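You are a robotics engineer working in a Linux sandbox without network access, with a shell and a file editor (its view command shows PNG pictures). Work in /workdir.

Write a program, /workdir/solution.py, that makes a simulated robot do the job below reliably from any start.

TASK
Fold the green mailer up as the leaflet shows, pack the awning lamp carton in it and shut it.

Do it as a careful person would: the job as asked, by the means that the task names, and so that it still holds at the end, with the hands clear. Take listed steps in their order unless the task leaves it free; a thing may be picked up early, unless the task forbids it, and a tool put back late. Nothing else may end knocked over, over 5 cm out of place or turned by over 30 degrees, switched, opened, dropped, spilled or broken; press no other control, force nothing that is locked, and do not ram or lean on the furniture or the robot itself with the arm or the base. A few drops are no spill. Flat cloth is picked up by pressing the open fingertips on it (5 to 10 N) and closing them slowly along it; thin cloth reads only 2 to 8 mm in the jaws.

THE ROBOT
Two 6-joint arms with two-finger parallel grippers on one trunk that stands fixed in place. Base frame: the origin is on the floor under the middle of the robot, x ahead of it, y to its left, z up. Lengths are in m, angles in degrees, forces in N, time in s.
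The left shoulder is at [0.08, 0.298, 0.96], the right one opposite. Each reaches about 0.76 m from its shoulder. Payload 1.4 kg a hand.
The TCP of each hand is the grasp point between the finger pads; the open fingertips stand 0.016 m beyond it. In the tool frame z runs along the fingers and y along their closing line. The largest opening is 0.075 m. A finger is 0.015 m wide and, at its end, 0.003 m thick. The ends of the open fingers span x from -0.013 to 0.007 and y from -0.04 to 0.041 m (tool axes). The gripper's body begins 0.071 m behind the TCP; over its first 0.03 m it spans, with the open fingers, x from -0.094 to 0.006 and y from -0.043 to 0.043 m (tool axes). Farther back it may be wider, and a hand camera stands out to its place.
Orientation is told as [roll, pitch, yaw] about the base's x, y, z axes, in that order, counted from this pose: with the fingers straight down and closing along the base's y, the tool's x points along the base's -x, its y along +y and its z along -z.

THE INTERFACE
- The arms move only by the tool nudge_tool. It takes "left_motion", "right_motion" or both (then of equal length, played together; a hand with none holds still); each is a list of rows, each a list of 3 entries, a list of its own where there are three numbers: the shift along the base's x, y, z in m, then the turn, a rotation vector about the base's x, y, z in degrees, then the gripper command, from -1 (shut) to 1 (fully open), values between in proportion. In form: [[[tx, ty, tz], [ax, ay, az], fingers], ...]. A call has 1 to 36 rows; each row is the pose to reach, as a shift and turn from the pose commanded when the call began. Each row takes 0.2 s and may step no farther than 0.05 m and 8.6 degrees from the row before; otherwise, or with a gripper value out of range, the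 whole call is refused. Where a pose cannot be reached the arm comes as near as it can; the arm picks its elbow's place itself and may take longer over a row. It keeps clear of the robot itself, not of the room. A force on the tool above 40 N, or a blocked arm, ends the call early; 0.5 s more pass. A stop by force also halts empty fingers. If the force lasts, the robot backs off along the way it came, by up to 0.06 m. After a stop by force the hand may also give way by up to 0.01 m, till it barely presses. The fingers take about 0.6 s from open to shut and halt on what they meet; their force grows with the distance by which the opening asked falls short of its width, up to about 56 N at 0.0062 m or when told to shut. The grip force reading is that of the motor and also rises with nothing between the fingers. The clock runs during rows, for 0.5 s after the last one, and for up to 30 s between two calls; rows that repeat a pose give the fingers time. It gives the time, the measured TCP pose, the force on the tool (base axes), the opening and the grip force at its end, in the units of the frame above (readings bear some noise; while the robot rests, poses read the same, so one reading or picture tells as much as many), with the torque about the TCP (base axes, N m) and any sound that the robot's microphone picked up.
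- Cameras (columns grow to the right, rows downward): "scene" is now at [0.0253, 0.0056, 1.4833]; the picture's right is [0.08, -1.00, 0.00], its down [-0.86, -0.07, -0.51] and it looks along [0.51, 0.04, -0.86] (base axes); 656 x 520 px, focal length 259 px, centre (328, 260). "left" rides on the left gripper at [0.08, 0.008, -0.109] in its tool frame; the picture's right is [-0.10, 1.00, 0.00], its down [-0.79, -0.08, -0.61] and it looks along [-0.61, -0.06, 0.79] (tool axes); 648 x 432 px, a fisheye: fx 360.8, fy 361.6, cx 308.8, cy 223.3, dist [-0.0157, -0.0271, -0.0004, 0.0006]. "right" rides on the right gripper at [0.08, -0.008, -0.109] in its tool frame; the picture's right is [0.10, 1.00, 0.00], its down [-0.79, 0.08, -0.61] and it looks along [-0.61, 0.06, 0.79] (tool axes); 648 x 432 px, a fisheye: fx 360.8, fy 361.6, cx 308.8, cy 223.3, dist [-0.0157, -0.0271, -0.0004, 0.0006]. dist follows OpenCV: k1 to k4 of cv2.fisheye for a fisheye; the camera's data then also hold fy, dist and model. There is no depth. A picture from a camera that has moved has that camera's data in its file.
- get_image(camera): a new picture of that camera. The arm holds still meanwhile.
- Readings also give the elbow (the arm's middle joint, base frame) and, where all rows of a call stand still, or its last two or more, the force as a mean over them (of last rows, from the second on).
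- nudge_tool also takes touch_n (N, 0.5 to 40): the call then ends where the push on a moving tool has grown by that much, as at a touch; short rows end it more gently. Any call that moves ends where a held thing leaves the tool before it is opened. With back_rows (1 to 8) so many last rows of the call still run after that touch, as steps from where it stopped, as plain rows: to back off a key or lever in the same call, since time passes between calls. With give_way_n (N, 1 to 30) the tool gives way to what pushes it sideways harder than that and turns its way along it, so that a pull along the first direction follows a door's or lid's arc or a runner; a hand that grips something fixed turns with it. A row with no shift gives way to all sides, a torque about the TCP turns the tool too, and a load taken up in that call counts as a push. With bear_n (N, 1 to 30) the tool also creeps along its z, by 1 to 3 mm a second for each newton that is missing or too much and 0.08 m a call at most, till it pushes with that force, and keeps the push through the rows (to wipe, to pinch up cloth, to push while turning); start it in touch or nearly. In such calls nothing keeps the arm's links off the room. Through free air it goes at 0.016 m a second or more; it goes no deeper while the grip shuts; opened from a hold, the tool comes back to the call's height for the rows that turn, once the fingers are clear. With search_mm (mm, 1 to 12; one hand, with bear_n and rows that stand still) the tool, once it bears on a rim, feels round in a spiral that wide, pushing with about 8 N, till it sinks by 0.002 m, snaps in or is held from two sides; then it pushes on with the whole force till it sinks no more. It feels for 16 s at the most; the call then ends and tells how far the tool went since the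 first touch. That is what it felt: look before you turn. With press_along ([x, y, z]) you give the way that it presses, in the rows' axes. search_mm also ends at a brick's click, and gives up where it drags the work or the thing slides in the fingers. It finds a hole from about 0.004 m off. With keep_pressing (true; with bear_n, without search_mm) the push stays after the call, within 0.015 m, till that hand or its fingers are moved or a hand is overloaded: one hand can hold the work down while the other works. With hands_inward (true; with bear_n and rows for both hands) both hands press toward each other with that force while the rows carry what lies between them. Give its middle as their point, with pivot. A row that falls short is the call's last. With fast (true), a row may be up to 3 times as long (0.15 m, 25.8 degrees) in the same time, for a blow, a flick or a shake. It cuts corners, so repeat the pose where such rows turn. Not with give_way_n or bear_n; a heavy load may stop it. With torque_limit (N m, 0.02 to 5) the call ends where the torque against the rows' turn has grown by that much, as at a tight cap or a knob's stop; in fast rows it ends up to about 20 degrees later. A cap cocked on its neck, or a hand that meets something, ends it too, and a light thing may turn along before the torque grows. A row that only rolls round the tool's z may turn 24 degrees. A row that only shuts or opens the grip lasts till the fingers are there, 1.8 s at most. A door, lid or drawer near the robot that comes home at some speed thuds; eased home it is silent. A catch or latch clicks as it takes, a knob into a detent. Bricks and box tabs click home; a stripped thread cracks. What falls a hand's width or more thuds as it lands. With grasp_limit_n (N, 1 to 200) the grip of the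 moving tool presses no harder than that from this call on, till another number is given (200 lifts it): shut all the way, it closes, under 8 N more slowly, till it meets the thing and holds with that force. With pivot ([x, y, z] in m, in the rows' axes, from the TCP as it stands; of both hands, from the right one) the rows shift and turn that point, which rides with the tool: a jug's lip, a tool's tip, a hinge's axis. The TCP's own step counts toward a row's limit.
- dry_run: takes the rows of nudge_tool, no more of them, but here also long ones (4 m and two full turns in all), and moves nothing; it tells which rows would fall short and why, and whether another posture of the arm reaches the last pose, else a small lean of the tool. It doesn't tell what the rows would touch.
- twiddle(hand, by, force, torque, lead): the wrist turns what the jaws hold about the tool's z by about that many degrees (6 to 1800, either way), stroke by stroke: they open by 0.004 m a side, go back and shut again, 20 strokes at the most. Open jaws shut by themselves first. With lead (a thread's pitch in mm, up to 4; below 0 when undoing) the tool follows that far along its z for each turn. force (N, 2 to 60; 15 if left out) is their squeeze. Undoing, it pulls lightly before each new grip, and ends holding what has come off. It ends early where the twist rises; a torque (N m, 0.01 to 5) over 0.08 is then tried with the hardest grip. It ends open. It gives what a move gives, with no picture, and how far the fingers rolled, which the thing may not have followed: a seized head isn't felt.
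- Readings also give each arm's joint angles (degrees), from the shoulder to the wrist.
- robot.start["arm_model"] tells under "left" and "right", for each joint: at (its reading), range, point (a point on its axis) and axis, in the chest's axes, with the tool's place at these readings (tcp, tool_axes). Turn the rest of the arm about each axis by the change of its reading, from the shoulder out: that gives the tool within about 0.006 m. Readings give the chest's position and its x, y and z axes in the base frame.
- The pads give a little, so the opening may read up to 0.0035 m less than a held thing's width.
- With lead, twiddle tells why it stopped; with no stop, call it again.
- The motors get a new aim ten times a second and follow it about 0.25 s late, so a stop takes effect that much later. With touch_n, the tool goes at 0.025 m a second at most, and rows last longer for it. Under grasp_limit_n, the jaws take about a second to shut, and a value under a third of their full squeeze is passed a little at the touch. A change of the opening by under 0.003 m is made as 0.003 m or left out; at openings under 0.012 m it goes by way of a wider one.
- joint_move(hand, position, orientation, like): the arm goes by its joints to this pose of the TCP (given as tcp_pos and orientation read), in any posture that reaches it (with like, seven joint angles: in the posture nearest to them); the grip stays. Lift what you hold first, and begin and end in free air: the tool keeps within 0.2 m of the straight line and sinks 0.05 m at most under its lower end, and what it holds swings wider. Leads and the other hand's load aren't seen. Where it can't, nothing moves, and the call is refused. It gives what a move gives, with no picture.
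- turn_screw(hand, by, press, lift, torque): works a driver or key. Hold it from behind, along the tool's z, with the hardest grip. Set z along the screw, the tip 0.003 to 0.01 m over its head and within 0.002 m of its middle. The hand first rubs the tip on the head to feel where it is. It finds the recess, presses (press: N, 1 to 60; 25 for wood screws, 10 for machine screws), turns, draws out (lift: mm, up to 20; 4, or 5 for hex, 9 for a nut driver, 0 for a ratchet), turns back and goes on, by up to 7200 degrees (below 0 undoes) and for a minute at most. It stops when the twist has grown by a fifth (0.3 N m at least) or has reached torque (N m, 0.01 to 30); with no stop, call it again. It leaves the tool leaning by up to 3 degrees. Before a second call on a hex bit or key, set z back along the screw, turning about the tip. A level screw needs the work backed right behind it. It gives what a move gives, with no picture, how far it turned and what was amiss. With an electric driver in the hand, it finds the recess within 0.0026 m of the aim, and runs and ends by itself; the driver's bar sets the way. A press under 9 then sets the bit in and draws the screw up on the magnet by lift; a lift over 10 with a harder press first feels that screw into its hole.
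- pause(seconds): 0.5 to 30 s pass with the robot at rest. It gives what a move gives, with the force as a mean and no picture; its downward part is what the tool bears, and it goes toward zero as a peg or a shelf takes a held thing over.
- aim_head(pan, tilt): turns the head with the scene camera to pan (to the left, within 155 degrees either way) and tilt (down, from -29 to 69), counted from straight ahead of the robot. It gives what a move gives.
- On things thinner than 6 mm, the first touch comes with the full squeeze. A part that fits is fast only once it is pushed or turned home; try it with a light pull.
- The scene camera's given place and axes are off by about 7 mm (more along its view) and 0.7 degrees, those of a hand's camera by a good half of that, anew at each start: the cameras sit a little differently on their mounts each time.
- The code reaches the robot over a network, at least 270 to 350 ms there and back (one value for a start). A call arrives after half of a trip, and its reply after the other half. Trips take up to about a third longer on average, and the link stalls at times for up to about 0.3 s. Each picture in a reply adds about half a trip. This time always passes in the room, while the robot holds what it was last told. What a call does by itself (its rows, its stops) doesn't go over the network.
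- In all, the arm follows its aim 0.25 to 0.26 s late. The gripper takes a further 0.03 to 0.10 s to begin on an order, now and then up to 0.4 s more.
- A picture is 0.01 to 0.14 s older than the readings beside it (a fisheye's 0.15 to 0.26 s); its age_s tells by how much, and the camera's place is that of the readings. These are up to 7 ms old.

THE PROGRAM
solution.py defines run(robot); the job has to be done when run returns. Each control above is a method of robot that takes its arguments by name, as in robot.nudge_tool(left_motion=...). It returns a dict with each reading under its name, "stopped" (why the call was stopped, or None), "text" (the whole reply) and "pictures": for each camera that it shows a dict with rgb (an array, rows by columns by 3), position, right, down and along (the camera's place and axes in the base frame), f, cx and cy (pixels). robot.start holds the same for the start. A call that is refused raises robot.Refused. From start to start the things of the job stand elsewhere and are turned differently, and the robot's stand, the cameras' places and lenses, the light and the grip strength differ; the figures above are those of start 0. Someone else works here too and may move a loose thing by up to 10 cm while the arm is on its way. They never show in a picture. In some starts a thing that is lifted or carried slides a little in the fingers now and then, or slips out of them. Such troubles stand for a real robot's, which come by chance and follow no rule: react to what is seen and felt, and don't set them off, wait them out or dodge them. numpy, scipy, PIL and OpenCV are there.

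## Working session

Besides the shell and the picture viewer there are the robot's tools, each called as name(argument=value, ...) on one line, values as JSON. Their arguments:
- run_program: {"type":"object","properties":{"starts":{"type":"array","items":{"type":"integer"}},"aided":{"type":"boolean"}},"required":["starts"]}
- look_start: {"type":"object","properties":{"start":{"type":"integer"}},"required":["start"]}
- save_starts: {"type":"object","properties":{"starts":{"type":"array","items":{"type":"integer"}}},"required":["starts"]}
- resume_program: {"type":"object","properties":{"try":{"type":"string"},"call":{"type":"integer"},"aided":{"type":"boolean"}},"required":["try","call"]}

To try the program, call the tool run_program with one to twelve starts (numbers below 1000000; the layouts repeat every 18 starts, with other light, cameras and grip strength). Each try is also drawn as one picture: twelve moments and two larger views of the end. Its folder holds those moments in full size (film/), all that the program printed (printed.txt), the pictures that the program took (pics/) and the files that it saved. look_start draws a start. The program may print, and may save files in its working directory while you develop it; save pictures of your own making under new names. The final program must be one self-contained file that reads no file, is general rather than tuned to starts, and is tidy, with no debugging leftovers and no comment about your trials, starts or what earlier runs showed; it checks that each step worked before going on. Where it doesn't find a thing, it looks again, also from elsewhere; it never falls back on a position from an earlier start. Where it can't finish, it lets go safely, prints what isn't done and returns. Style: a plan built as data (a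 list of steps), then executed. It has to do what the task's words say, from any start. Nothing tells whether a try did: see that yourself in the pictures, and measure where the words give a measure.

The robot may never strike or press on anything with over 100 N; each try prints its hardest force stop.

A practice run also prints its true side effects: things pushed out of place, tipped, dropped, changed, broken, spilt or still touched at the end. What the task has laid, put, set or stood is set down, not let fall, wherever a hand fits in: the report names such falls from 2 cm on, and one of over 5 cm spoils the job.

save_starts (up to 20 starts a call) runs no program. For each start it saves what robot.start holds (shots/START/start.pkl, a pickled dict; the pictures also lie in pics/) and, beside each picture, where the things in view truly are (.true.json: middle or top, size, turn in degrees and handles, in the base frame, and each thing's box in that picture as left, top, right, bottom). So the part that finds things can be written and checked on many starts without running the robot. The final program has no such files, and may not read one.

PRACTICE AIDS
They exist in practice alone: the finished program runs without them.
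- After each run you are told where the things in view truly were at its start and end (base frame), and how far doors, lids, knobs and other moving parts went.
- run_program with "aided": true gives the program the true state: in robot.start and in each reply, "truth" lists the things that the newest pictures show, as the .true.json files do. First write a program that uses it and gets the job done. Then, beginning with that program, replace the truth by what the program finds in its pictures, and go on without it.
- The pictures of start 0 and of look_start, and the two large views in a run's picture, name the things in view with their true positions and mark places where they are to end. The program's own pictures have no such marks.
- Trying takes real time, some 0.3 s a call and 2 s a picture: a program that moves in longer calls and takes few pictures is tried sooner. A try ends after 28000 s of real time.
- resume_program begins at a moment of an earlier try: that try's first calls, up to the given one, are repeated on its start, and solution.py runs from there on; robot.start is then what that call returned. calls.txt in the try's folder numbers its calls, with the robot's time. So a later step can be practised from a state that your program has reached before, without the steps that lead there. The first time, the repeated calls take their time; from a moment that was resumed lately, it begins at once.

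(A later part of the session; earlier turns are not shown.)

```bash
cd /workdir && cat exp/job.py exp/m4.py src/motion.py src/model.py src/body.py
```

```text
import pickle
np.set_printoptions(precision=4, suppress=True, linewidth=170)
_out=open('log.txt','w')
def print(*a): _out.write(' '.join(map(str,a))+'\n'); _out.flush()
SIM=globals().get('SIM')
GRID=[vec(0,0,0,a,b,c)*np.pi/180 for a in sorted(np.arange(-7.5,7.6,1.5),key=abs) for b in sorted(np.arange(-7.5,7.6,1.5),key=abs) for c in (0,-4,4)]
SHORT={'front wall':'front','back wall':'back','lid':'lid','tuck flap':'flap'}
for _s in SIDES:
    SHORT.update({_s+' front ear':_s+' front ear',_s+' back ear':_s+' back ear',_s+' outer wall':_s+' outer',_s+' wall top':_s+' top',_s+' inner wall':_s+' inner',_s+' lid wing':_s+' wing'})
ABBR={n:''.join(w[0] for w in n.split()).upper() if ' ' in n else n for n in PANELS}
class Failed(Exception): pass
class Job(Rig):
    def __init__(self,robot):
        super().__init__(robot); self.angles={n:0.0 for n in PANELS if n!='floor'}; self.when={}; self.calls=0; self.log=[]; self.states={}; self.seen=set(); self.t0=time.time(); self.memo={}; self.shown={}
        self.truth(robot.start); self.box=self.true_box; self.angle=dict(self.angles)
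        if not (SIM and SIM.P.get('blind')) and 'STATE' not in globals():
            for s,a in self.arms.items(): a.mount=fit_mount(View(robot.start['pictures'][s]),s,0.075)[0]
        if 'STATE' in globals():
            st=pickle.loads(STATE)
            for s in SIDES: self.arms[s].__dict__.update(st.pop(s))
            self.__dict__.update(st)
    def truth(self,r):
        for t in r.get('truth') or []:
            n=t['name'][13:]
            if t['name']=='green mailer': self.true_box=pose(rz(np.radians(t['yaw'])),[t['centre'][0],t['centre'][1],0.74]); self.tilt=(t['tilt'],round(t['centre'][2]*1e3-741.5))
            elif n in SHORT: self.angles[SHORT[n]]=t['now']; self.when[SHORT[n]]=self.calls
            elif 'carton' in t['name']: self.carton=t
    def state(self): return pickle.dumps({**{s:vars(self.arms[s]) for s in SIDES},**{k:getattr(self,k) for k in ('calls','seen','box','angle','angles','true_box','memo')}})
    def note(self,r):
        (super().note(r) if 'left_opening' in r else None); self.truth(r); self.calls+=1; self.states[self.calls]=self.state()
        extra=[l for l in r['text'].split('\n') if l.strip() and not l.startswith(('left_','right_','chest','head','time_s','stops so far','left joints','right joints'))]
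        if extra and not r.get('pictures'): print('   TEXT',self.calls,' '.join(extra)[:230])
        self.log.append(dict(call=self.calls,want={s:a.want for s,a in self.arms.items()},offset={s:a.offset for s,a in self.arms.items()},r=r,box=self.true_box,angles=dict(self.angles)))
    def go(self,arm,*ways,step=FAST,degrees=0,**kw):
        ways=[w.but(pace=min(w.pace,step)) for w in ways]
        for w in ways:
            q,room=solve(arm.side,self.box@w.T)
            if room<0 and not SIM: print('   NO ROOM',arm.side,np.degrees(q).round()); break
        self.expect(self.move({arm:[w.carried(self.box) for w in ways]},**kw),'stopped')
    def expect(self,ok,what):
        if not ok: raise Failed(what)
    def now(self,arm): return arm.wanted().carried(inverse(self.box))
    def tips(self,arm):
        T=inverse(self.true_box)@(SIM.body(arm.side+'T') if SIM else arm.measured())
        return apply(T,vec(0,0,TIP))
    def show(self,tag,**kw):
        if not SIM and globals().get('PICS') and tag not in ('tilted','pinched'):
            for c in PICS: self.note(self.robot.get_image(camera=c))
        B=self.true_box
        print(f"[{self.calls}] {tag} {self.reply['time_s']:.0f}s @{B[0,3]*1e3:.0f},{B[1,3]*1e3:.0f},{np.degrees(np.arctan2(B[1,0],B[0,0])):.0f}"+(f' tilt{self.tilt}' if self.tilt[0] or abs(self.tilt[1])>1 else ''),
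              ' '.join(f"{s[0]}{(self.tips(a)*1e3).round().astype(int).tolist()}w{a.opening*1e3:.0f}".replace(' ','') for s,a in self.arms.items() if self.tips(a)[2]<0.2),
              ' '.join(f'{ABBR[k]}={v:.0f}' for k,v in self.angles.items() if abs(v-self.shown.get(k,0))>2.5))
        self.shown={k:v if abs(v-self.shown.get(k,0))>2.5 else self.shown.get(k,0) for k,v in self.angles.items()}
        if SIM and SIM.P.get('film'): SIM.film.append((tag,SIM.shot(**{**SIM.P.get('view',{}),**kw})))
    def look(self,arm):
        s=arm.side
        if SIM and SIM.P.get('blind'):
            self.note(self.robot.pause(seconds=0.2)); self.box=self.true_box; self.angle=dict(self.angles); e=SIM.P.get('err',0)
            arm.offset=solve(s,pose(p=SIM.rng.normal(0,e,3))@SIM.body(s+'T'))[0]-arm.joints; return
        r=self.robot.get_image(camera=s); self.note(r); V=View(r['pictures'][s]); self.box=self.true_box; self.angle=dict(self.angles)
        first=s not in self.seen; self.seen.add(s); q=arm.joints; M=arm.mount; dq0=arm.offset; C0=inverse(arm.measured()@M)@self.box; x0=np.zeros(6)
        if first:
            k=best_overlap(V,[nudged(x)@C0 for x in GRID],fold(self.angle))
            F=Fit([(V,lambda x:nudged(x)@C0)],lambda x:self.angle,[0.015]*3+[0.07]*3,GRID[k],reaches=(24,16,10,6))
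            x0=solve(s,self.box@inverse(nudged(F.x)@C0)@inverse(M))[0]-q-dq0
        F=Fit([(V,lambda x:inverse(forward(s,q+dq0+x)@M)@self.box)],lambda x:self.angle,np.radians([1,1,1,2,2,2])*(3 if first else 0.6),x0,reaches=(20,12,6,3))
        before=arm.measured()
        if F.count>30: arm.offset=dq0+F.x
        print('   look',s,F.count,round(F.rms,2),np.degrees(arm.offset).round(1),'moved',(self.box[:3,:3].T@(arm.measured()-before)[:3,3]*1000).round(1))
        self.states[self.calls]=self.state()
    def refresh(self): self.box=self.true_box; self.angle=dict(self.angles)
def run(robot):
    job=Job(robot)
    try: main(job)
    except Failed as e: job.show('FAILED '+str(e))
    except Exception:
        import traceback; print(traceback.format_exc())
    if not SIM: pickle.dump(dict(log=job.log,states=job.states),open('log.pkl','wb')); print('real',round(time.time()-job.t0))
    return job
def leave(job,arm): let_go(job,arm); park(job,arm)
def plan(job):
    s=job.memo.setdefault('side','left' if job.box[1,3]>0 else 'right'); L=job.arms[s]; R=job.other(L); o=L.out; m=MIRROR[s]; t=R.side
    W=(SIM and SIM.P.get('W')) or globals().get('WORK',(0.40,0.17,-91)); W=(W[0],-m*W[1],W[2] if m<0 else -180-W[2])
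    x1=job.memo.setdefault('x1',min(W[0],job.box[0,3]))
    across=[(b,l) for l in (25,35,45) for b in (90,70,50,30)]; far=[(b,l) for l in (40,35,46) for b in (90,70,50,30)]
    def flap(a): g=MIRROR[a.side]; return (sweep,a,a.side+' outer',(g*0.158,-0.005),(g*0.238,-0.005),slanted(leaning(a.out,40,-AWAY),range(8,41,4)),92,(a.side+' top',a.side+' inner'))
    def front_ear(a): g=MIRROR[a.side]; return (sweep,a,a.side+' front ear',(g*0.148,-0.1),(g*0.166,-0.1),[leaning(a.out,l,c) for l in (15,25,35,5) for c in (a.out,a.out-0.5*AWAY,a.out-AWAY)],168)
    def back_ear(a): g=MIRROR[a.side]; return (sweep,a,a.side+' back ear',(g*0.147,0.093),(g*0.1665,0.093),slanted(leaning(a.out,40,-AWAY),range(0,41,4)),170)
    def back_ear_up(a): g=MIRROR[a.side]; return (sweep,a,a.side+' back ear',(g*0.147,0.105),(g*0.1665,0.105),[leaning(-AWAY+k*a.out,l,-AWAY+c*a.out) for l in (25,35) for k in (0,0.5) for c in (0,1,5)],168)
    def pry_ear(a): return (pry,L,a.side+' back ear',a.out*EAR_U+0.093*AWAY,a.out,0.0624,-AWAY)
    def pry_flap(a): return (pry,L,a.side+' inner',a.out*INNER_U,a.out,0.061,-AWAY,range(12,41,4))
    def holder(a): return (hold,a,0.05*a.out-0.015*AWAY,across)
    return [(park,R),pry_ear(L),holder(R),back_ear(L),(let_go,R),(park,R),(drag,L,place_at(x1,*W[1:])),      #0..6
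      pry_ear(R),holder(L),back_ear(R),(stand_by,L),                                       #6..10
      holder(R),(raise_back,L,False),(raise_back,L,False,30),(leave,R),                             #11..14
      (slide,L,place_at(*W)),(let_go,L),pry_flap(L),pry_flap(R),                                    #15..18
      (pry,L,'front',0.035*o-HALF_V*AWAY,-AWAY,0.0629,o,(0,10,20,30)),(stand_by,L),                 #19..20
      (hold,R,-0.07*o+0.014*AWAY,far),
      (sweep,L,'front',(-m*0.02,-0.113),(-m*0.02,-0.1285),[leaning(-AWAY,l,o) for l in (35,30,25,20,15,10)],150,(),30,38),
      front_ear(L),(stand_by,R),(hold,L,0.02*o-0.005*AWAY,across),front_ear(R),(let_go,L),          #23..27
      (raise_back,L,True,0,place_at(W[0]+0.01,*W[1:])),(roll,R,True),                               #28..29
      (unpinch,L),back_ear_up(L),(roll,L,False),(park,L),(unpinch,R),(park,R)]
def main(job):
    P=plan(job); a,b=(SIM and SIM.P.get('range')) or globals().get('RANGE',(0,99))
    for k,(f,*args) in list(enumerate(P))[a:b]:
        print('==',k,f.__name__,args[0].side,args[1] if len(args)>1 and isinstance(args[1],str) else ''); f(job,*args)


UP, RIGHT, AWAY = vec(0, 0, 1), vec(1, 0, 0), vec(0, 1, 0)
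OPEN, TIP = 0.075, 0.0155
FAST, STEADY, GENTLE = 0.047, 0.015, 0.004
JOINT_FRICTION = np.radians([0.4, 0.88, 0.95, 1.05, 0.95, 1.0])
JOINT_STIFFNESS = vec(75, 75, 75, 13, 13, 10)


class Way:
    """A point on a hand's way: the tool's pose, the opening, the force and moment with which the fingertips push,
    and the longest row by which it is approached."""

    def __init__(self, T, opening, push=(0, 0, 0), twist=(0, 0, 0), pace=FAST):
        self.T, self.opening, self.push, self.twist, self.pace = T, opening, vec(*push), vec(*twist), pace

    def carried(self, M):
        return self.but(T=M @ self.T, push=M[:3, :3] @ self.push, twist=M[:3, :3] @ self.twist)

    def but(self, shift=(0, 0, 0), **changes):
        return Way(**{**vars(self), "T": pose(p=shift) @ self.T, **changes})

    def toward(self, other, t):
        return Way(blend(self.T, other.T, t), other.opening if other.opening == 0 else
                   (1 - t) * self.opening + t * other.opening,
                   (1 - t) * self.push + t * other.push, (1 - t) * self.twist + t * other.twist)


def way(tip, R, opening, finger=None, **more):
    """The fingertips' middle at `tip`, or the inner edge of the end of the finger that lies toward `finger`."""
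    across = 0 if finger is None else np.sign(R[:, 1] @ finger) * opening / 2
    return Way(pose(R, tip - R @ vec(0, across, TIP)), opening, **more)


def leaning(toward, degrees, camera):
    """Tool axes with the wrist leaning from the vertical toward a level direction."""
    a = np.radians(degrees)
    return aim(-np.sin(a) * unit(toward) - np.cos(a) * UP, camera)


def about(point, axis, degrees):
    R = turn(unit(axis) * np.radians(degrees))
    return pose(R, point - R @ point)


class Arm:
    """One arm: what it was told, what it reads, and how its true joint angles differ from those."""

    def __init__(self, side, reply):
        self.side, self.out = side, MIRROR[side] * RIGHT
        self.offset = np.zeros(6)
        self.note(reply)
        self.asked = self.opening
        self.restart(reply)

    def note(self, reply):
        self.joints = solve(self.side, read_pose(reply, self.side))[0]
        self.opening, self.squeeze = reply[self.side + "_opening"], reply[self.side + "_gripper_force"]

    def restart(self, reply):
        self.command, self.want, self.aim = read_pose(reply, self.side), self.joints, self.joints
        self.lead, self.push, self.twist = np.zeros(6), np.zeros(3), np.zeros(3)

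    def catch_up(self):
        """Infers what the arm is commanded to, after the robot has cut a motion short."""
        self.want, self.push, self.twist = self.joints, np.zeros(3), np.zeros(3)
        self.aim = self.joints + JOINT_FRICTION * self.lead
        self.command = forward(self.side, self.aim)

    def measured(self):
        return forward(self.side, self.joints + self.offset)

    def wanted(self):
        return Way(forward(self.side, self.want + self.offset), self.asked, self.push, self.twist)

    def command_for(self, goal):
        """The pose to command so that the soft joints, against their friction, bring the tool to the goal."""
        q = np.clip(solve(self.side, goal.T)[0] - self.offset, JOINT_LOW, JOINT_HIGH)
        self.lead = np.clip(self.lead + (q - self.want) / np.radians(0.25), -1, 1)
        self.want, self.asked, self.push, self.twist = q, goal.opening, goal.push, goal.twist
        self.aim = np.clip(q + JOINT_FRICTION * self.lead + self.strain(q, goal), JOINT_LOW, JOINT_HIGH)
        return forward(self.side, self.aim)

    def strain(self, q, goal):
        """How far the joints yield under the push of a way."""
        wrench = np.r_[goal.push, goal.twist + np.cross(TIP * goal.T[:3, 2], goal.push)]
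        return jacobian(self.side, q).T @ wrench / JOINT_STIFFNESS if wrench.any() else 0.0


class Rig:
    """The robot's two arms."""

    def __init__(self, robot):
        self.robot, self.reply = robot, robot.start
        self.arms = {side: Arm(side, robot.start) for side in SIDES}

    def note(self, reply):
        self.reply = reply
        for arm in self.arms.values():
            arm.note(reply)
            if reply["stopped"]:
                arm.restart(reply)

    def other(self, arm):
        return self.arms["left" if arm.side == "right" else "right"]

    def move(self, ways, grip=None):
        """Takes each arm through its list of ways, given in the base frame; tells whether it got through unstopped."""
        count = max(map(len, ways.values()))
        ways = {arm: [arm.wanted()] + path + path[-1:] * (count - len(path)) for arm, path in ways.items()}
        rows = {arm: [] for arm in ways}
        last = {arm: arm.command for arm in ways}

        def parts(pairs, length, angle):
            return max(int(max(d / length, np.degrees(a) / angle)) + 1 for d, a in (gap(A, B) for A, B in pairs))

        for k in range(count):
            n = parts([(path[k].T, path[k + 1].T) for path in ways.values()], min(p[k + 1].pace for p in ways.values()), 8)
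            for i in range(n):
                goals = {arm: arm.command_for(path[k].toward(path[k + 1], (i + 1) / n)) for arm, path in ways.items()}
                m = parts([(last[arm], goals[arm]) for arm in ways], 0.049, 8.4)
                for arm in ways:
                    rows[arm] += [(blend(last[arm], goals[arm], (j + 1) / m), arm.asked) for j in range(m)]
                last = goals
        for k in range(0, max(map(len, rows.values())), 36):
            motions = {"grasp_limit_n": grip} if grip else {}
            for arm in ways:
                C, arm.command = arm.command, rows[arm][k:k + 36][-1][0]
                motions[arm.side + "_motion"] = [
                    [(T[:3, 3] - C[:3, 3]).tolist(), np.degrees(rotvec(T[:3, :3] @ C[:3, :3].T)).tolist(),
                     float(np.clip(2 * opening / OPEN - 1, -1, 1))] for T, opening in rows[arm][k:k + 36]]
            self.note(self.robot.nudge_tool(**motions))
            if self.reply["stopped"]:
                return False
            if "out of reach" in self.reply["text"]:
                for arm in ways:
                    arm.catch_up()
                return False
        return True


# The mailer's frame: origin on the table under the middle of its floor, u to the right, v toward the lid, z up.
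CARD = 0.003
HALF_U, HALF_V, WALL = 0.1083, 0.0665, 0.063
EAR_U, WING_U, TOP_U, INNER_U, END_U = 0.105, 0.0965, 0.1713, 0.1782, 0.2392
LID_V, FLAP_V, END_V = 0.1294, 0.2591, 0.3153


def both_halves(points):
    return points + [(-u, v) for u, v in points[::-1]]


def make_panels():
    """name: (parent, point on the crease, direction of the crease, outline in the flat blank)"""
    panels = {
        "floor": (None, (0, 0), (1, 0), both_halves([(HALF_U, -HALF_V), (HALF_U, HALF_V)])),
        "front": ("floor", (0, -HALF_V), (-1, 0), both_halves(
            [(0.003, -0.119), (0.008, -0.1225), (0.0108, -LID_V), (EAR_U, -LID_V), (EAR_U, -HALF_V)])),
        "back": ("floor", (0, HALF_V), (1, 0), both_halves([(EAR_U, HALF_V), (EAR_U, LID_V)])),
        "lid": ("back", (0, LID_V), (1, 0), both_halves([(WING_U, LID_V), (WING_U, FLAP_V)])),
        "flap": ("lid", (0, FLAP_V), (1, 0), both_halves(
            [(0.0925, FLAP_V), (0.0918, 0.299), (0.0888, 0.3065), (0.083, 0.3122), (0.075, END_V)])),
    }
    ear = [(EAR_U, 0.0695), (0.162, 0.0695), (0.1674, 0.0745), (0.1674, 0.1118), (0.145, 0.1243), (EAR_U, 0.1272)]
    wing = [(WING_U, 0.133), (0.106, 0.1343), (0.1175, 0.1408), (0.131, 0.155), (0.141, 0.170), (0.1507, 0.188),
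            (0.1507, 0.233), (WING_U, 0.2527)]
    for side, s in MIRROR.items():
        def add(name, parent, crease, outline):
            panels[f"{side} {name}"] = (parent, (s * crease, 0), (0, -s), [(s * u, v) for u, v in outline])
        add("front ear", "front", EAR_U, [(u, -v) for u, v in ear])
        add("back ear", "back", EAR_U, ear)
        add("outer", "floor", HALF_U, [(HALF_U, -HALF_V), (TOP_U, -HALF_V), (TOP_U, HALF_V), (HALF_U, HALF_V)])
        add("top", f"{side} outer", TOP_U, [(TOP_U, -0.0635), (INNER_U, -0.0635), (INNER_U, 0.0635), (TOP_U, 0.0635)])
        add("inner", f"{side} top", INNER_U, [(INNER_U, -0.0632), (END_U, -0.0602), (END_U, 0.0602), (INNER_U, 0.0632)])
        add("wing", "lid", WING_U, wing)
    return panels


PANELS = make_panels()


def fold(angles):
    """Where each panel of the flat blank gets to, for crease angles in degrees."""
    placed = {"floor": np.eye(4)}
    for name, (parent, point, axis, _) in PANELS.items():
        if parent:
            R, pivot = turn(vec(*axis, 0) * np.radians(angles.get(name, 0.0))), vec(*point, CARD / 2)
            placed[name] = placed[parent] @ pose(R, pivot - R @ pivot)
    return placed


def trace_outline(outline, step=0.005):
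    """Points along an outline with the outward direction at each, and the closed outline in short pieces."""
    corners = np.array(outline, float)
    following = np.roll(corners, -1, 0)
    sense = np.sign(np.sum(corners[:, 0] * following[:, 1] - corners[:, 1] * following[:, 0]))
    points, outward, ring = [], [], []
    for a, b in zip(corners, following):
        n, d = max(1, round(np.linalg.norm(b - a) / step)), unit(b - a)
        points += [a + (b - a) * (i + 0.5) / n for i in range(n)]
        outward += [sense * vec(d[1], -d[0])] * n
        ring += [a + (b - a) * i / n for i in range(0, n, 3)]
    return [np.column_stack([x, np.full(len(x), z)]) for x, z in ((points, CARD / 2), (outward, 0), (ring, CARD / 2))]


OUTLINES = {name: trace_outline(panel[3]) for name, panel in PANELS.items()}


# An arm as balls: (frame, centre, radius). Frames: finger (y from the pad's face), tool, wrist link, forearm.
BALLS = [("finger", (0, 0.001, 0.012), 0.007), ("finger", (-0.002, 0.003, -0.009), 0.011),
         ("finger", (-0.034, 0.012, -0.036), 0.012), ("finger", (-0.087, 0.017, -0.062), 0.012),
         ("finger", (0, 0.016, -0.053), 0.012), ("finger", (-0.06, 0.014, -0.05), 0.012),
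         ("finger", (-0.016, 0.007, -0.02), 0.01), ("tool", (-0.003, 0.036, -0.075), 0.012),
         ("tool", (-0.003, -0.036, -0.075), 0.012), ("tool", (-0.085, 0.036, -0.08), 0.012),
         ("tool", (-0.085, -0.036, -0.08), 0.012), ("tool", (-0.044, 0, -0.112), 0.033),
         ("tool", (-0.044, 0, -0.168), 0.036), ("tool", (-0.09, 0, -0.102), 0.016), ("tool", (0.012, 0, -0.116), 0.013),
         ("tool", (0.05, 0, -0.116), 0.013), ("tool", (0.089, 0, -0.12), 0.021), ("wrist", (0.074, 0, 0), 0.036),
         ("wrist", (0.071, 0, 0.025), 0.034), ("wrist", (0.005, 0, 0.072), 0.053), ("forearm", (-0.06, 0, -0.023), 0.035),
         ("forearm", (-0.13, 0, -0.035), 0.038), ("forearm", (-0.2, 0, -0.05), 0.04)]
PLATFORM = vec(-0.3, -0.436, 0.784), vec(0.158, 0.436, 0.865)
BALL_FRAME = np.array([{"wrist": 1, "forearm": 2}.get(f, 0) for f, _, _ in BALLS] + [0] * 7)
BALL_CENTRE = np.array([c for _, c, _ in BALLS] + [vec(*c) * (1, -1, 1) for _, c, _ in BALLS[:7]])
BALL_RADIUS = np.array([r for _, _, r in BALLS + BALLS[:7]])
BALL_SPREAD = np.outer([0.5] * 7 + [0] * (len(BALLS) - 7) + [-0.5] * 7, vec(0, 1, 0))
WORKING = np.where(BALL_SPREAD[:, 1] == 0, 0, np.where(BALL_CENTRE[:, 2] < -0.03, 0.006, 1))


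def balls(side, q, opening):
    T, points, _ = chain(side, q)
    frames = np.array([T, pose(rz(q[0]) @ ry(q[1:4].sum()), points[4]), pose(rz(q[0]) @ ry(q[1:3].sum()), points[3])])
    F = frames[BALL_FRAME]
    return np.einsum("nij,nj->ni", F[:, :3, :3], BALL_CENTRE + opening * BALL_SPREAD) + F[:, :3, 3]


def body_clearance(side, centres):
    """Room between an arm's balls and the robot's platform and that arm's own foot."""
    outside = np.maximum(PLATFORM[0] - centres, centres - PLATFORM[1])
    platform = np.linalg.norm(np.maximum(outside, 0), axis=1) + np.minimum(outside.max(1), 0)
    foot = np.linalg.norm(centres[:, :2] - arm_base(side)[:2], axis=1) - 0.08 + 9 * (centres[:, 2] > 1.03)
    return (np.minimum(platform, foot) - BALL_RADIUS).min()


def arm_clearance(a, b):
    return (np.linalg.norm(a[:, None] - b, axis=2) - BALL_RADIUS[:, None] - BALL_RADIUS).min()
```

```bash
cd /workdir && cat sim/world.py sim/run.py; cat tools/par.sh tools/tl.sh tools/bx.sh; cat /tmp/e.py
```

```text
"""Stand-in for the robot and the mailer, for developing motions."""
import pickle,json,os,copy,mujoco
from scipy.spatial import ConvexHull
for f in ['kin','cam','model','body']: exec(open(f'/workdir/src/{f}.py').read())
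KP=vec(75,75,75,13,13,10); BAND=np.radians([0.4,0.88,0.95,1.05,0.95,1.0])
LONG={'front':'front wall','back':'back wall','lid':'lid','flap':'tuck flap'}
for s in SIDES: LONG.update({s+' front ear':s+' front ear',s+' back ear':s+' back ear',s+' outer':s+' outer wall',s+' top':s+' wall top',s+' inner':s+' inner wall',s+' wing':s+' lid wing'})
LENGTH={'front':.21,'back':.21,'lid':.193,'flap':.185,'ear':.058,'outer':.133,'top':.127,'inner':.127,'wing':.12}
def S(a): return ' '.join(f'{x:.6g}' for x in np.ravel(a))
def slab(rows): return np.array([(x,y,z) for z,x0,x1,y0,y1 in rows for x in (x0,x1) for y in (y0,y1)])
def boxv(c,h): return np.array(c)+np.array([(a,b,d) for a in(-1,1) for b in(-1,1) for d in(-1,1)])*h
def cyl(a,b,r,n=10):
    a,b=vec(*a),vec(*b); R=aim(b-a,(0.3,0.9,0.2)); ring=np.array([R@vec(np.cos(t),np.sin(t),0)*r for t in np.arange(n)*2*np.pi/n]); return np.vstack([a+ring,b+ring])
FINGER=[slab([(0.016,-.0076,.006,0,.0025),(-.0111,-.026,.006,0,.0073)]),slab([(-.0111,-.026,.006,.0002,.0073),(-.033,-.045,.006,.0008,.016)]),slab([(-.033,-.045,.006,.0008,.016),(-.055,-.075,.006,.001,.025),(-.07,-.094,.006,.001,.027)])]
def layout(i):
    T={}
    for c in ['scene','left','right']:
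        for t in json.load(open(f'/workdir/shots/{i%18}/pics/000_{c}.true.json'))['things']: T[t['name']]=t
    return T
class World:
    class Refused(Exception): pass
    def __init__(self,start,aided=True,seed=None,place=None,angles={},**par):
        rng=self.rng=np.random.default_rng(start if seed is None else seed); self.aided=aided
        P=self.P=dict(k=rng.uniform(.8,1.4),mu_f=rng.uniform(.7,1.0),mu_c=rng.uniform(.45,.6),mu_t=.5,neg=-130,limit=175,sett=rng.uniform(.58,.6),offs=1.0,imp=10,noslip=3,click=12,mass=0.48); P.update(par)
        self.start0=pickle.load(open(f'/workdir/shots/{start%18}/start.pkl','rb')); L=layout(start)
        m=L['green mailer']; x,y,yaw=place or (*m['centre'][:2],m['yaw']); self.meshes=[]; self.look={}
        def geom(name,V,colour,attr): self.meshes.append(f'<mesh name="{name}" vertex="{S(V)}"/>'); self.look[name]=(V,colour); return f'<geom name="{name}" type="mesh" mesh="{name}" {attr}/>'
        def panel(n):
            parent,pt,ax,outline=PANELS[n]; o=np.array(outline); V=np.array([(*p,z) for p in o for z in (0,CARD)])
            area=abs(np.sum(o[:,0]*np.roll(o[:,1],-1)-o[:,1]*np.roll(o[:,0],-1)))/2
            j=f'<joint name="{n}" pos="{S((*pt,CARD/2))}" axis="{S((*ax,0))}" range="{P["neg"]} {P["limit"]}" armature="2e-5" solreflimit="0.005 1" solimpfriction="0.99 0.99 0.001"/>' if parent else '<freejoint name="floor"/>'
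            at='' if parent else f'pos="{x} {y} 0.7401" euler="0 0 {yaw}"'
            return f'<body name="{n}" {at}>'+j+geom(n,V,(62,128,78),f'mass="{area*P["mass"]}" friction="{P["mu_c"]}" contype="1" conaffinity="1"')+''.join(panel(c) for c in PANELS if PANELS[c][0]==n)+'</body>'
        def arm(s):
            bit=2 if s=='left' else 4; A=f'contype="{bit}" conaffinity="{7-bit}" mass="0.001" priority="1" friction="0.5"'; dark=(38,38,40); k=[0]
            def g(V,a=A,c=dark): k[0]+=1; return geom(f'{s}{k[0]}',V,c,a)
            def J(i,pos,ax,mass): return f'<body name="{s}L{i}" pos="{S(pos)}" gravcomp="1"><inertial pos="0 0 0" mass="{mass}" diaginertia="1e-3 1e-3 1e-3"/><joint name="{s}J{i}" axis="{ax}" armature="{0.05 if i<3 else 0.01}" damping="{KP[i]*0.09}" frictionloss="{KP[i]*BAND[i]}" solimpfriction="0.999 0.999 0.001" solreffriction="0.005 1"/>'
            F=''.join(f'<body name="{s}F{i}" gravcomp="1"><inertial pos="0 0 0" mass="0.05" diaginertia="2e-5 2e-5 2e-5"/><joint name="{s}F{i}" type="slide" axis="0 {sg} 0" range="-0.002 0.0375" armature="0.3" damping="30"/>'+''.join(g(V*(1,sg,1),A.replace('"0.5"',f'"{P["mu_f"]} 0.003" condim="4"')) for V in FINGER)+'</body>' for i,sg in enumerate((1,-1)))
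            hand=g(boxv((-.044,0,-.08),(.05,.043,.01)))+g(cyl((-.044,0,-.09),(-.044,0,-.195),.03))+g(boxv((-.083,0,-.101),(.014,.012,.011)))+g(boxv((.035,0,-.119),(.05,.006,.005)))+g(boxv((.092,-.008*MIRROR[s],-.121),(.011,.011,.011)))
            return (J(0,arm_base(s),'0 0 1',1)+J(1,(.02,0,0),'0 1 0',1)+g(cyl((0,0,0),(0,0,.264),.04),'contype="0" conaffinity="0"',(230,225,220))+J(2,(0,0,.264),'0 1 0',.8)+g(cyl((0,0,0),(.22,0,.05),.035),A,(230,225,220))
                +J(3,(.245,0,.06),'0 1 0',.5)+g(cyl((0,-.035,0),(0,.035,0),.03))+g(cyl((.04,0,-.074),(.092,0,-.074),.029))+J(4,(0,0,-.074),'-1 0 0',.3)+J(5,(0,0,0),'0 0 -1',.3)
                +f'<body name="{s}T" pos="{S(DOWN@WRIST_TO_TCP)}" quat="0 0 1 0" gravcomp="1"><inertial pos="-0.04 0 -0.1" mass="0.3" diaginertia="5e-4 5e-4 5e-4"/>'+hand+F+'</body>'*7)
        def loose(n,t,half,mass,col): return f'<body name="{n}" pos="{t["centre"][0]} {t["centre"][1]} {0.7435+half[2]}" euler="0 0 {t["yaw"]}"><freejoint name="{n}"/>'+geom(n,boxv((0,0,0),half),col,f'mass="{mass}" friction="0.5"')+'</body>'
        things=loose('carton',L['awning lamp carton'],(.065,.026,.016),.08,(225,200,60))
        if 'drill bit' in L: things+=loose('bit',L['drill bit'],(.052,.003,.003),.02,(90,70,40))
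        self.look['table']=(boxv((.5,.05,.72),(.42,.7,.02)),(205,168,120)); self.look['platform']=(boxv((-.05,0,.825),(.195,.42,.027)),(50,50,52))
        bodies=panel('floor')+arm('left')+arm('right')
        xml=f'''<mujoco><option timestep="0.002" cone="elliptic" impratio="{P['imp']}" integrator="implicitfast" noslip_iterations="{P['noslip']}"><flag multiccd="enable"/></option>
<default><geom solref="0.005 1" solimp="0.95 0.99 0.001"/></default><asset>{''.join(self.meshes)}</asset><worldbody><geom name="table" type="plane" size="2 2 0.1" pos="0 0 0.74" friction="{P['mu_t']}"/>{bodies}{things}</worldbody>
<contact>{''.join(f'<exclude body1="{s} outer" body2="{s} inner"/>' for s in SIDES)}</contact>
<equality>{'<weld body1="floor" solref="0.01 1"/>' if P.get('weld') else ''}{''.join(f'<joint joint1="{s}F0" joint2="{s}F1" solref="0.005 1" solimp="0.99 0.999 0.001"/>' for s in SIDES)}</equality>
<actuator>{''.join(f'<position joint="{s}J{i}" kp="{KP[i]}"/>' for s in SIDES for i in range(6))}{''.join(f'<position joint="{s}F{i}" kp="18000" forcelimited="true" forcerange="-56 56"/>' for s in SIDES for i in range(2))}</actuator></mujoco>'''
        m=self.m=mujoco.MjModel.from_xml_string(xml); d=self.d=mujoco.MjData(m)
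        self.names=[n for n in PANELS if n!='floor']; self.jid=np.array([m.joint(n).id for n in self.names]); self.qa=m.jnt_qposadr[self.jid]; da=m.jnt_dofadr[self.jid]
        self.K=np.array([LENGTH[n.split()[-1]] for n in self.names])*P['k']; m.jnt_stiffness[self.jid]=self.K; m.dof_damping[da]=self.K*0.03; m.dof_frictionloss[da]=self.K*np.radians(P.get('band',2.5))
        self.set=np.zeros(len(self.names)); self.latched={s:False for s in SIDES}
        for n,a in angles.items(): i=self.names.index(n); d.qpos[self.qa[i]]=self.set[i]=np.radians(a)
        self.aq={s:m.joint(s+'J0').qposadr[0] for s in SIDES}; self.cmd={}; self.aim={}; self.goal={}; self.grip={}; self.limit={}; self.gpos={}; self.dq={}; self.wob={}; self.mount={}; self.camerr={}
        for k,s in enumerate(SIDES):
            self.dq[s]=np.radians(rng.normal(0,1,6)*[1,.7,.9,1.8,2.5,3])*P['offs']; self.wob[s]=rng.normal(0,1,(6,6))*np.radians(.25)*P['offs']
            self.cmd[s]=read_pose(self.start0,s); q=self.q0=solve(s,self.cmd[s])[0]; self.aim[s]=q.copy(); self.goal[s]=q.copy(); d.qpos[self.aq[s]:self.aq[s]+6]=q+self.off(s,q); d.qpos[self.aq[s]+6:self.aq[s]+8]=.0375
            self.grip[s]=self.gpos[s]=.075; self.limit[s]=56
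            self.mount[s]=inverse(self.cmd[s])@View(self.start0['pictures'][s]).T; self.camerr[s]=pose(turn(rng.normal(0,.004,3)*P['offs']),rng.normal(0,.002,3)*P['offs'])
        self.camerr['scene']=pose(turn(rng.normal(0,.007,3)*P['offs']),rng.normal(0,.004,3)*P['offs']); self.head=list(self.start0['head pan, tilt']); self.sceneT=View(self.start0['pictures']['scene']).T
        self.events=[]; self.film=[]; self.rays={}; self.calls=0; self.hard=0; self.touched=set(); self.sound=[]; self.ontick=None; self.peak=np.zeros(len(self.names))
        self.planes={}
        for n,(V,c) in self.look.items(): e=np.unique(ConvexHull(V).equations.round(6),axis=0); self.planes[n]=(e,V.mean(0),np.linalg.norm(V-V.mean(0),axis=1).max(),vec(*c))
        self.wait(0.3); self.d.time=0; self.origin={n:self.body(n) for n in ('carton','bit') if n in self.look}
        self.start=self.reply(None); self.start['pictures']={c:self.picture(c) for c in ('scene','left','right')}
    def off(self,s,q): return self.dq[s]+self.wob[s]@np.sin(q)
    def body(self,n): b=self.d.body(n); return pose(b.xmat.reshape(3,3),b.xpos)
    def q(self,s): t=self.d.qpos[self.aq[s]:self.aq[s]+6]; return t-self.off(s,t-self.dq[s])
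    def opening(self,s): return float(self.d.qpos[self.aq[s]+6:self.aq[s]+8].sum())
    def angles(self): return dict(zip(self.names,np.degrees(self.d.qpos[self.qa])))
    def tick(self):
        m,d=self.m,self.d; th=d.qpos[self.qa]; y=np.radians(15); c=self.P['sett']; self.peak=np.maximum(self.peak,th)
        self.set=np.where(th>y,np.maximum(self.set,c*(th-y)),np.where(th<-y,np.minimum(self.set,c*(th+y)),self.set))
        back=np.radians(18); self.set=np.where(self.set>0,np.minimum(self.set,np.maximum(th+back,0)),np.maximum(self.set,np.minimum(th-back,0)))
        m.qpos_spring[self.qa]=self.set
        for n,a in self.P.get('pin',{}).items(): i=self.names.index(n); m.qpos_spring[self.qa[i]]=np.radians(a); m.jnt_stiffness[self.jid[i]]=6
        for k,s in enumerate(SIDES):
            ii=[self.names.index(f'{s} {n}') for n in ('outer','top','inner')]; a=np.degrees(th[ii])
            if not self.latched[s] and abs(a[0]-90)<self.P['click'] and abs(a.sum()-270)<self.P['click']*.7: self.latched[s]=True; m.jnt_stiffness[self.jid[ii]]=8; self.sound.append('click'); self.note(s+' click')
            if self.latched[s]: m.qpos_spring[self.qa[ii]]=np.pi/2
            self.aim[s]+=(self.goal[s]-self.aim[s])*0.13; d.ctrl[6*k:6*k+6]=self.aim[s]+self.off(s,self.aim[s])
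            lim=self.limit[s]; w=self.opening(s); want=self.grip[s]-(0.0062 if self.grip[s]<1e-4 else 0); rate=0.02*(0.125 if lim>=56 or want>self.gpos[s] else 0.075 if lim>=8 else 0.025)
            self.gpos[s]=max(self.gpos[s]+np.clip(want-self.gpos[s],-rate,rate),w-0.0065); d.ctrl[12+2*k:14+2*k]=self.gpos[s]/2; m.actuator_forcerange[12+2*k:14+2*k]=(-min(lim,56),56)
        mujoco.mj_step(m,d,10)
        if self.ontick: self.ontick(self)
        if getattr(self,'cut',None) and round(d.time/0.02)%self.cut[0]==0: self.section(*self.cut[1:])
    def wait(self,t):
        for _ in range(int(round(t/0.02))): self.tick()
    def note(self,t): self.events.append(f'{self.d.time:.0f}s call {self.calls}: {t}')
    def wrench(self,s): q=self.q(s); J=jacobian(s,q); return -np.linalg.solve(J@J.T+1e-5*np.eye(6),J@(KP*(self.aim[s]-q)))
    def load(self,s):
        mujoco.mj_rnePostConstraint(self.m,self.d); b=self.m.body(s+'L0').id; return float(np.linalg.norm(self.d.cfrc_ext[b:b+9,3:].sum(0)))
    def contacts(self):
        out={}; f=np.zeros(6)
        for i,c in enumerate(self.d.contact):
            a,b=sorted((self.m.geom(c.geom1).name,self.m.geom(c.geom2).name)); mujoco.mj_contactForce(self.m,self.d,i,f)
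            if f[0]>0.02: out[a,b]=out.get((a,b),0)+f[0]
        return out
    def reply(self,stopped,text=''):
        r=dict(stopped=stopped,text=text+' '.join(self.sound),time_s=round(self.d.time,1)); self.sound=[]; r['head pan, tilt']=list(self.head)
        for k,s in enumerate(SIDES):
            q=self.q(s); T=forward(s,q); W=self.wrench(s); g=MIRROR[s]; a=np.degrees(q)
            r.update({s+'_tcp_pos':T[:3,3].round(4).tolist(),s+'_orientation':Rotation.from_matrix(T[:3,:3]@DOWN).as_euler('xyz',degrees=True).round(1).tolist(),s+'_wrist_force':W[:3].round(1).tolist(),s+'_moment':W[3:].round(2).tolist(),
                s+'_opening':round(max(0,self.opening(s)),4),s+'_gripper_force':round(max(0,-self.d.actuator_force[12+2*k]),1),s+'_joint angles':np.round([g*a[0],a[1],0,a[2]+90,a[3]+90,g*a[4]+90,g*a[5]],1).tolist()})
        if self.aided:
            def thing(n,T,h): return dict(name=n,centre=apply(T,(0,0,h)).tolist(),yaw=np.degrees(np.arctan2(T[1,0],T[0,0])),tilt=round(np.degrees(np.arccos(min(1,T[2,2])))))
            r['truth']=[thing('green mailer',self.body('floor'),CARD/2),thing('awning lamp carton',self.body('carton'),0)]+[dict(name='green mailer '+LONG[n],now=round(a,1)) for n,a in self.angles().items()]
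        r['pictures']={}; return r
    def shortfall(self,P,G):
        Q={}
        for s in SIDES:
            Q[s],room=solve(s,P[s])
            if room<-0.003: return Q,f'{s}: out of reach {np.degrees(Q[s]).round()}'
        B={s:balls(s,Q[s],G[s]) for s in SIDES}
        for s in SIDES:
            if body_clearance(s,B[s])<0: return Q,f"{s}: the arm would meet the robot's body"
        return Q,('the arm would meet the other arm' if arm_clearance(B['left'],B['right'])<-0.005 else None)
    def nudge_tool(self,left_motion=None,right_motion=None,grasp_limit_n=None):
        M={s:r for s,r in zip(SIDES,(left_motion,right_motion)) if r}; n=len(next(iter(M.values()))); self.calls+=1
        assert 1<=n<=36 and all(len(r)==n for r in M.values())
        C=dict(self.cmd); rows={s:[pose(turn(np.radians(a))@C[s][:3,:3],C[s][:3,3]+t) for t,a,g in r] for s,r in M.items()}
        for s in M:
            for A,B in zip([C[s]]+rows[s],rows[s]):
                dd,a=gap(A,B)
                if dd>0.0501 or a>np.radians(8.61): raise self.Refused('row too long')
            if any(abs(g)>1 for _,_,g in M[s]): raise self.Refused('gripper value')
            if grasp_limit_n: self.limit[s]=grasp_limit_n
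        self.wait(0.18); stopped=None; text=''; short=[]
        for i in range(n):
            P={s:rows[s][i] if s in M else C[s] for s in SIDES}; only=all(gap(P[s],self.cmd[s])[0]<1e-6 and gap(P[s],self.cmd[s])[1]<1e-5 for s in M); changed=False
            for s in M: g=(M[s][i][2]+1)*0.0375; changed|=abs(g-self.grip[s])>1e-4; self.grip[s]=g
            Q,why=self.shortfall(P,{s:self.opening(s) for s in SIDES})
            if why:
                short.append(i+1); reason=why
                Q={s:np.clip(Q[s],JOINT_LOW,JOINT_HIGH) if 'reach' in why and s in Q else self.goal[s] for s in SIDES}; P={s:forward(s,Q[s]) if s in M else P[s] for s in SIDES}
            A=dict(self.goal); self.cmd=P; steps=max(10,int(max(np.abs(Q[s]-A[s]).max() for s in M)/0.025))
            for k in range(steps+(80 if only and changed else 0)):
                if k>=steps and all(abs(self.d.qvel[self.m.joint(s+'F0').dofadr[0]])<0.003 for s in M): break
                for s in M: self.goal[s]=A[s]+(Q[s]-A[s])*min(1,(k+1)/steps)
                self.tick()
                if k%5==4:
                    for s in M:
                        F=self.load(s); lag=gap(forward(s,self.aim[s]),forward(s,self.q(s)))[0]; slow=np.abs(self.d.qvel[self.m.joint(s+'J0').dofadr[0]:][:6]).max()<0.2; self.hard=max(self.hard,F); F=min(F,np.linalg.norm(self.wrench(s)[:3])+5)
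                        if F>38 or (slow and lag>0.078): stopped=f'stopped in row {i+1} ({s} hand): force {F:.0f} N, lag {lag:.3f}'
                    if stopped: break
            if stopped:
                self.note(stopped)
                for s in SIDES: self.goal[s]=self.q(s); self.cmd[s]=forward(s,self.goal[s])
                break
            if short: break
        if short: text=''.join(f"{s} hand out of reach, approached as far as the arm can: rows {', '.join(map(str,short))} ({reason})\n" for s in M)
        self.wait(0.5); r=self.reply(stopped,text+(stopped or '')); self.wait(0.18); return r
    def pause(self,seconds):
        self.calls+=1; self.wait(min(seconds,3)+0.35); self.d.time+=max(0,seconds-3); th=self.d.qpos[self.qa]
        if seconds>3: c=(self.P['sett']+0.075*min(1,seconds/30))*(th-np.radians(15)); self.set=np.where((th>0.3)&(self.set>0),np.maximum(self.set,c),self.set)
        return self.reply(None)
    def aim_head(self,pan,tilt):
        self.calls+=1; H=lambda p,t: pose(rz(np.radians(p))@ry(np.radians(t)),(0,0,1.51)); self.sceneT=H(pan,tilt)@inverse(H(*self.head))@self.sceneT; self.head=[pan,tilt]; self.wait(1); return self.reply(None)
    def get_image(self,camera): self.calls+=1; self.wait(0.25); r={k:v for k,v in self.reply(None).items() if k in('truth','text','stopped')}; r['pictures']={camera:self.picture(camera)}; self.wait(0.25); return r
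    def picture(self,c):
        p=dict(self.start0['pictures'][c]); T=self.sceneT if c=='scene' else forward(c,self.q(c))@self.mount[c]; p.update(position=T[:3,3],right=T[:3,0],down=T[:3,1],along=T[:3,2])
        if c not in self.rays: h,w=p['rgb'].shape[:2]; self.rays[c]=View(p).rays(np.dstack(np.meshgrid(np.arange(w),np.arange(h)))).astype(np.float32)
        if self.P.get('blind'): p['rgb']=p['rgb']*0; return p
        p['rgb']=self.render((T if c=='scene' else self.body(c+'T')@self.mount[c])@self.camerr[c],self.rays[c],hide=(c+'10',c+'11') if c!='scene' else ()); return p
    def render(self,T,rays,hide=()):
        h,w=rays.shape[:2]; D=rays.reshape(-1,3); depth=np.full(len(D),9,np.float32); img=np.full((len(D),3),150,np.float32); sun=unit((-.3,.35,1))
        coarse=rays[4::8,4::8]; cell=(np.minimum(np.arange(h)//8,coarse.shape[0]-1)[:,None]*coarse.shape[1]+np.minimum(np.arange(w)//8,coarse.shape[1]-1)).ravel(); coarse=coarse.reshape(-1,3)
        def cast(d,n,b):
            a=d@n.T; t=b/np.where(np.abs(a)<1e-9,1e-9,a); enter=np.where(a<0,t,-9); k=enter.argmax(1); t0=enter[np.arange(len(k)),k]; return t0,k,(t0<np.where(a>=0,t,9).min(1))&(t0>0.004)
        for name,(e,c,r,col) in self.planes.items():
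            if name in hide: continue
            B=np.eye(4) if name in('table','platform') else self.body(self.m.body(self.m.geom(name).bodyid[0]).name); C=inverse(B)@T
            n=(e[:,:3]@C[:3,:3]).astype(np.float32); b=(-e[:,3]-e[:,:3]@C[:3,3]).astype(np.float32); far=np.linalg.norm(c-C[:3,3])+r
            fat=b+np.float32(far*0.03); idx=np.flatnonzero((cast(coarse,n,fat)[2]|(fat.min()>-0.005))[cell])
            if not len(idx): continue
            t,k,hit=cast(D[idx],n,b); hit&=t<depth[idx]; N=e[:,:3]@B[:3,:3].T
            depth[idx[hit]]=t[hit]; img[idx[hit]]=(col*(0.55+0.45*np.maximum(N@sun,0)+0.1*N[:,0]**2)[:,None])[k[hit]]
        return np.clip(cv2.GaussianBlur(img.reshape(h,w,3),(0,0),0.7),0,255).astype(np.uint8)
    def shot(self,eye=(-.35,-.45,.4),size=(330,250),f=420,at=(0,0.03,0.05)):
        B=self.body('floor'); B=pose(rz(np.arctan2(B[1,0],B[0,0])),(B[0,3],B[1,3],.74)); e=apply(B,eye); R=aim(apply(B,at)-e,(0,0,-1))@rz(-np.pi/2)
        X,Y=np.meshgrid(np.arange(size[0])-size[0]/2,np.arange(size[1])-size[1]/2); rays=np.dstack([X/f,Y/f,np.ones_like(X)]); rays/=np.linalg.norm(rays,axis=2,keepdims=True)
        return self.render(pose(R,e),rays.astype(np.float32),hide=('platform','left12','left13','right12','right13'))
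    def section(self,axis,centre,sides,names,scale=900):
        """cross-section sketch: axis 0 = u-z, 1 = v-z"""
        B=self.body('floor'); B=inverse(pose(rz(np.arctan2(B[1,0],B[0,0])),(B[0,3],B[1,3],.74))); w,h=190,170; img=np.full((h,w,3),255,np.uint8)
        def px(P): return np.column_stack([(P[:,axis]-centre)*scale+w/2,h-8-P[:,2]*scale])
        def draw(V,c): cv2.polylines(img,[cv2.convexHull(np.int32(px(V)*8))],True,c,1,cv2.LINE_AA,3)
        cv2.line(img,(0,h-8),(w,h-8),(150,110,60))
        for n in names: draw(apply(B@self.body(n),self.look[n][0]),(0,130,0) if 'ear' not in n else (230,150,0))
        for s in sides:
            for k in range(1,8):
                g=self.m.geom(f'{s}{k}'); draw(apply(B@self.body(self.m.body(g.bodyid[0]).name),self.look[g.name][0]),(0,0,0))
            a=self.job_.arms[s] if hasattr(self,'job_') else None
        C=self.contacts(); t=[f"{a.replace('right','R').replace('left','L')[:9]}|{b.replace('right','R').replace('left','L')[:9]} {f:.0f}" for (a,b),f in sorted(C.items(),key=lambda x:-x[1]) if f>0.8 and 'table' not in (a,b)][:3]
        for i,x in enumerate([f'{self.d.time:.1f}']+t): cv2.putText(img,x,(2,9+10*i),cv2.FONT_HERSHEY_PLAIN,0.75,(200,0,0))
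        self.cuts=getattr(self,'cuts',[])+[img]
"""usage: run.py prog.py start [k=v ...]"""
import sys,time,os
sys.path[:0]=['/workdir/sim','/workdir/tools']
from world import *
from mont import montage
def trial(prog,start,out=None,extra={},**par):
    W=World(start,**par); out=out or f'/tmp/sim{start}'; os.makedirs(out,exist_ok=True); src=open(prog).read(); os.chdir(out)
    G={'SIM':W,**extra}; exec(compile(src,prog,'exec'),G); W.job=G['run'](W); return W,G
if __name__=='__main__':
    par={k:eval(v) for k,v in (a.split('=',1) for a in sys.argv[3:])}; t=time.time(); par.setdefault('film',1); par.setdefault('blind',1); keep=par.pop('keep',20)
    if 'st' in par: par['angles']=json.load(open('/workdir/sim/states.json'))[str(par.pop('st'))]
    W,G=trial(os.path.abspath(sys.argv[1]),int(sys.argv[2]),**par)
    print(open('log.txt').read()); print('sim',round(W.d.time),'real',round(time.time()-t),{k:round(v,2) for k,v in W.P.items() if k in('k','mu_f','mu_c','sett')})
    if W.film: montage([f for _,f in W.film][-keep:],'/workdir/out/film.png',cols=4,labels=[l for l,_ in W.film][-keep:])
    if getattr(W,'cuts',None): montage(W.cuts[-35:],'/workdir/out/cut.png',cols=7,labels=['']*35)
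#!/bin/bash
# usage: par.sh prog "opts" starts...
p=$1; o=$2; shift; shift; echo "$@" | tr ' ' '\n' | xargs -P2 -I{} sh -c "python3 /workdir/sim/run.py $p {} $o > /tmp/o{}.txt 2>&1"
for s in "$@"; do echo "#### $s"; grep -v "^   look\|^$" /tmp/o$s.txt | cut -c1-${W:-170} | tail -${N:-200}; done
#!/bin/bash
# usage: tl.sh "pattern" starts... : show own-sim logs from a pattern on
p=$1; shift; for s in "$@"; do echo "## $s"; if grep -q "^== $p " /tmp/o$s.txt; then sed -n "/^== $p /,\$p" /tmp/o$s.txt; else tail -9 /tmp/o$s.txt; fi | grep -v "look\|^$" | cut -c1-${W:-150}; done
#!/bin/bash
# usage: bx.sh out.py files...
o=$1; shift; cd /workdir; cat src/kin.py src/cam.py src/model.py src/body.py src/fit.py src/mount.py src/motion.py exp/job.py "$@" > $o
def main(job):
    L,R=job.arms['left'],job.arms['right']; park(job,R); park(job,L); a=job.arms[SIM.P.get('arm','right')]; s=a.side
    if SIM.P.get('stand'): raise_back(job,L,True,0,place_at(.41,.17,-91))
    look=job.look
    def lk(arm): look(arm); SIM.cut=(SIM.P.get('every',20),0,MIRROR[s]*0.15,[s],['floor']+[s+n for n in (' outer',' top',' inner',' front ear',' back ear')])
    job.look=lk
    roll(job,a,True)
```

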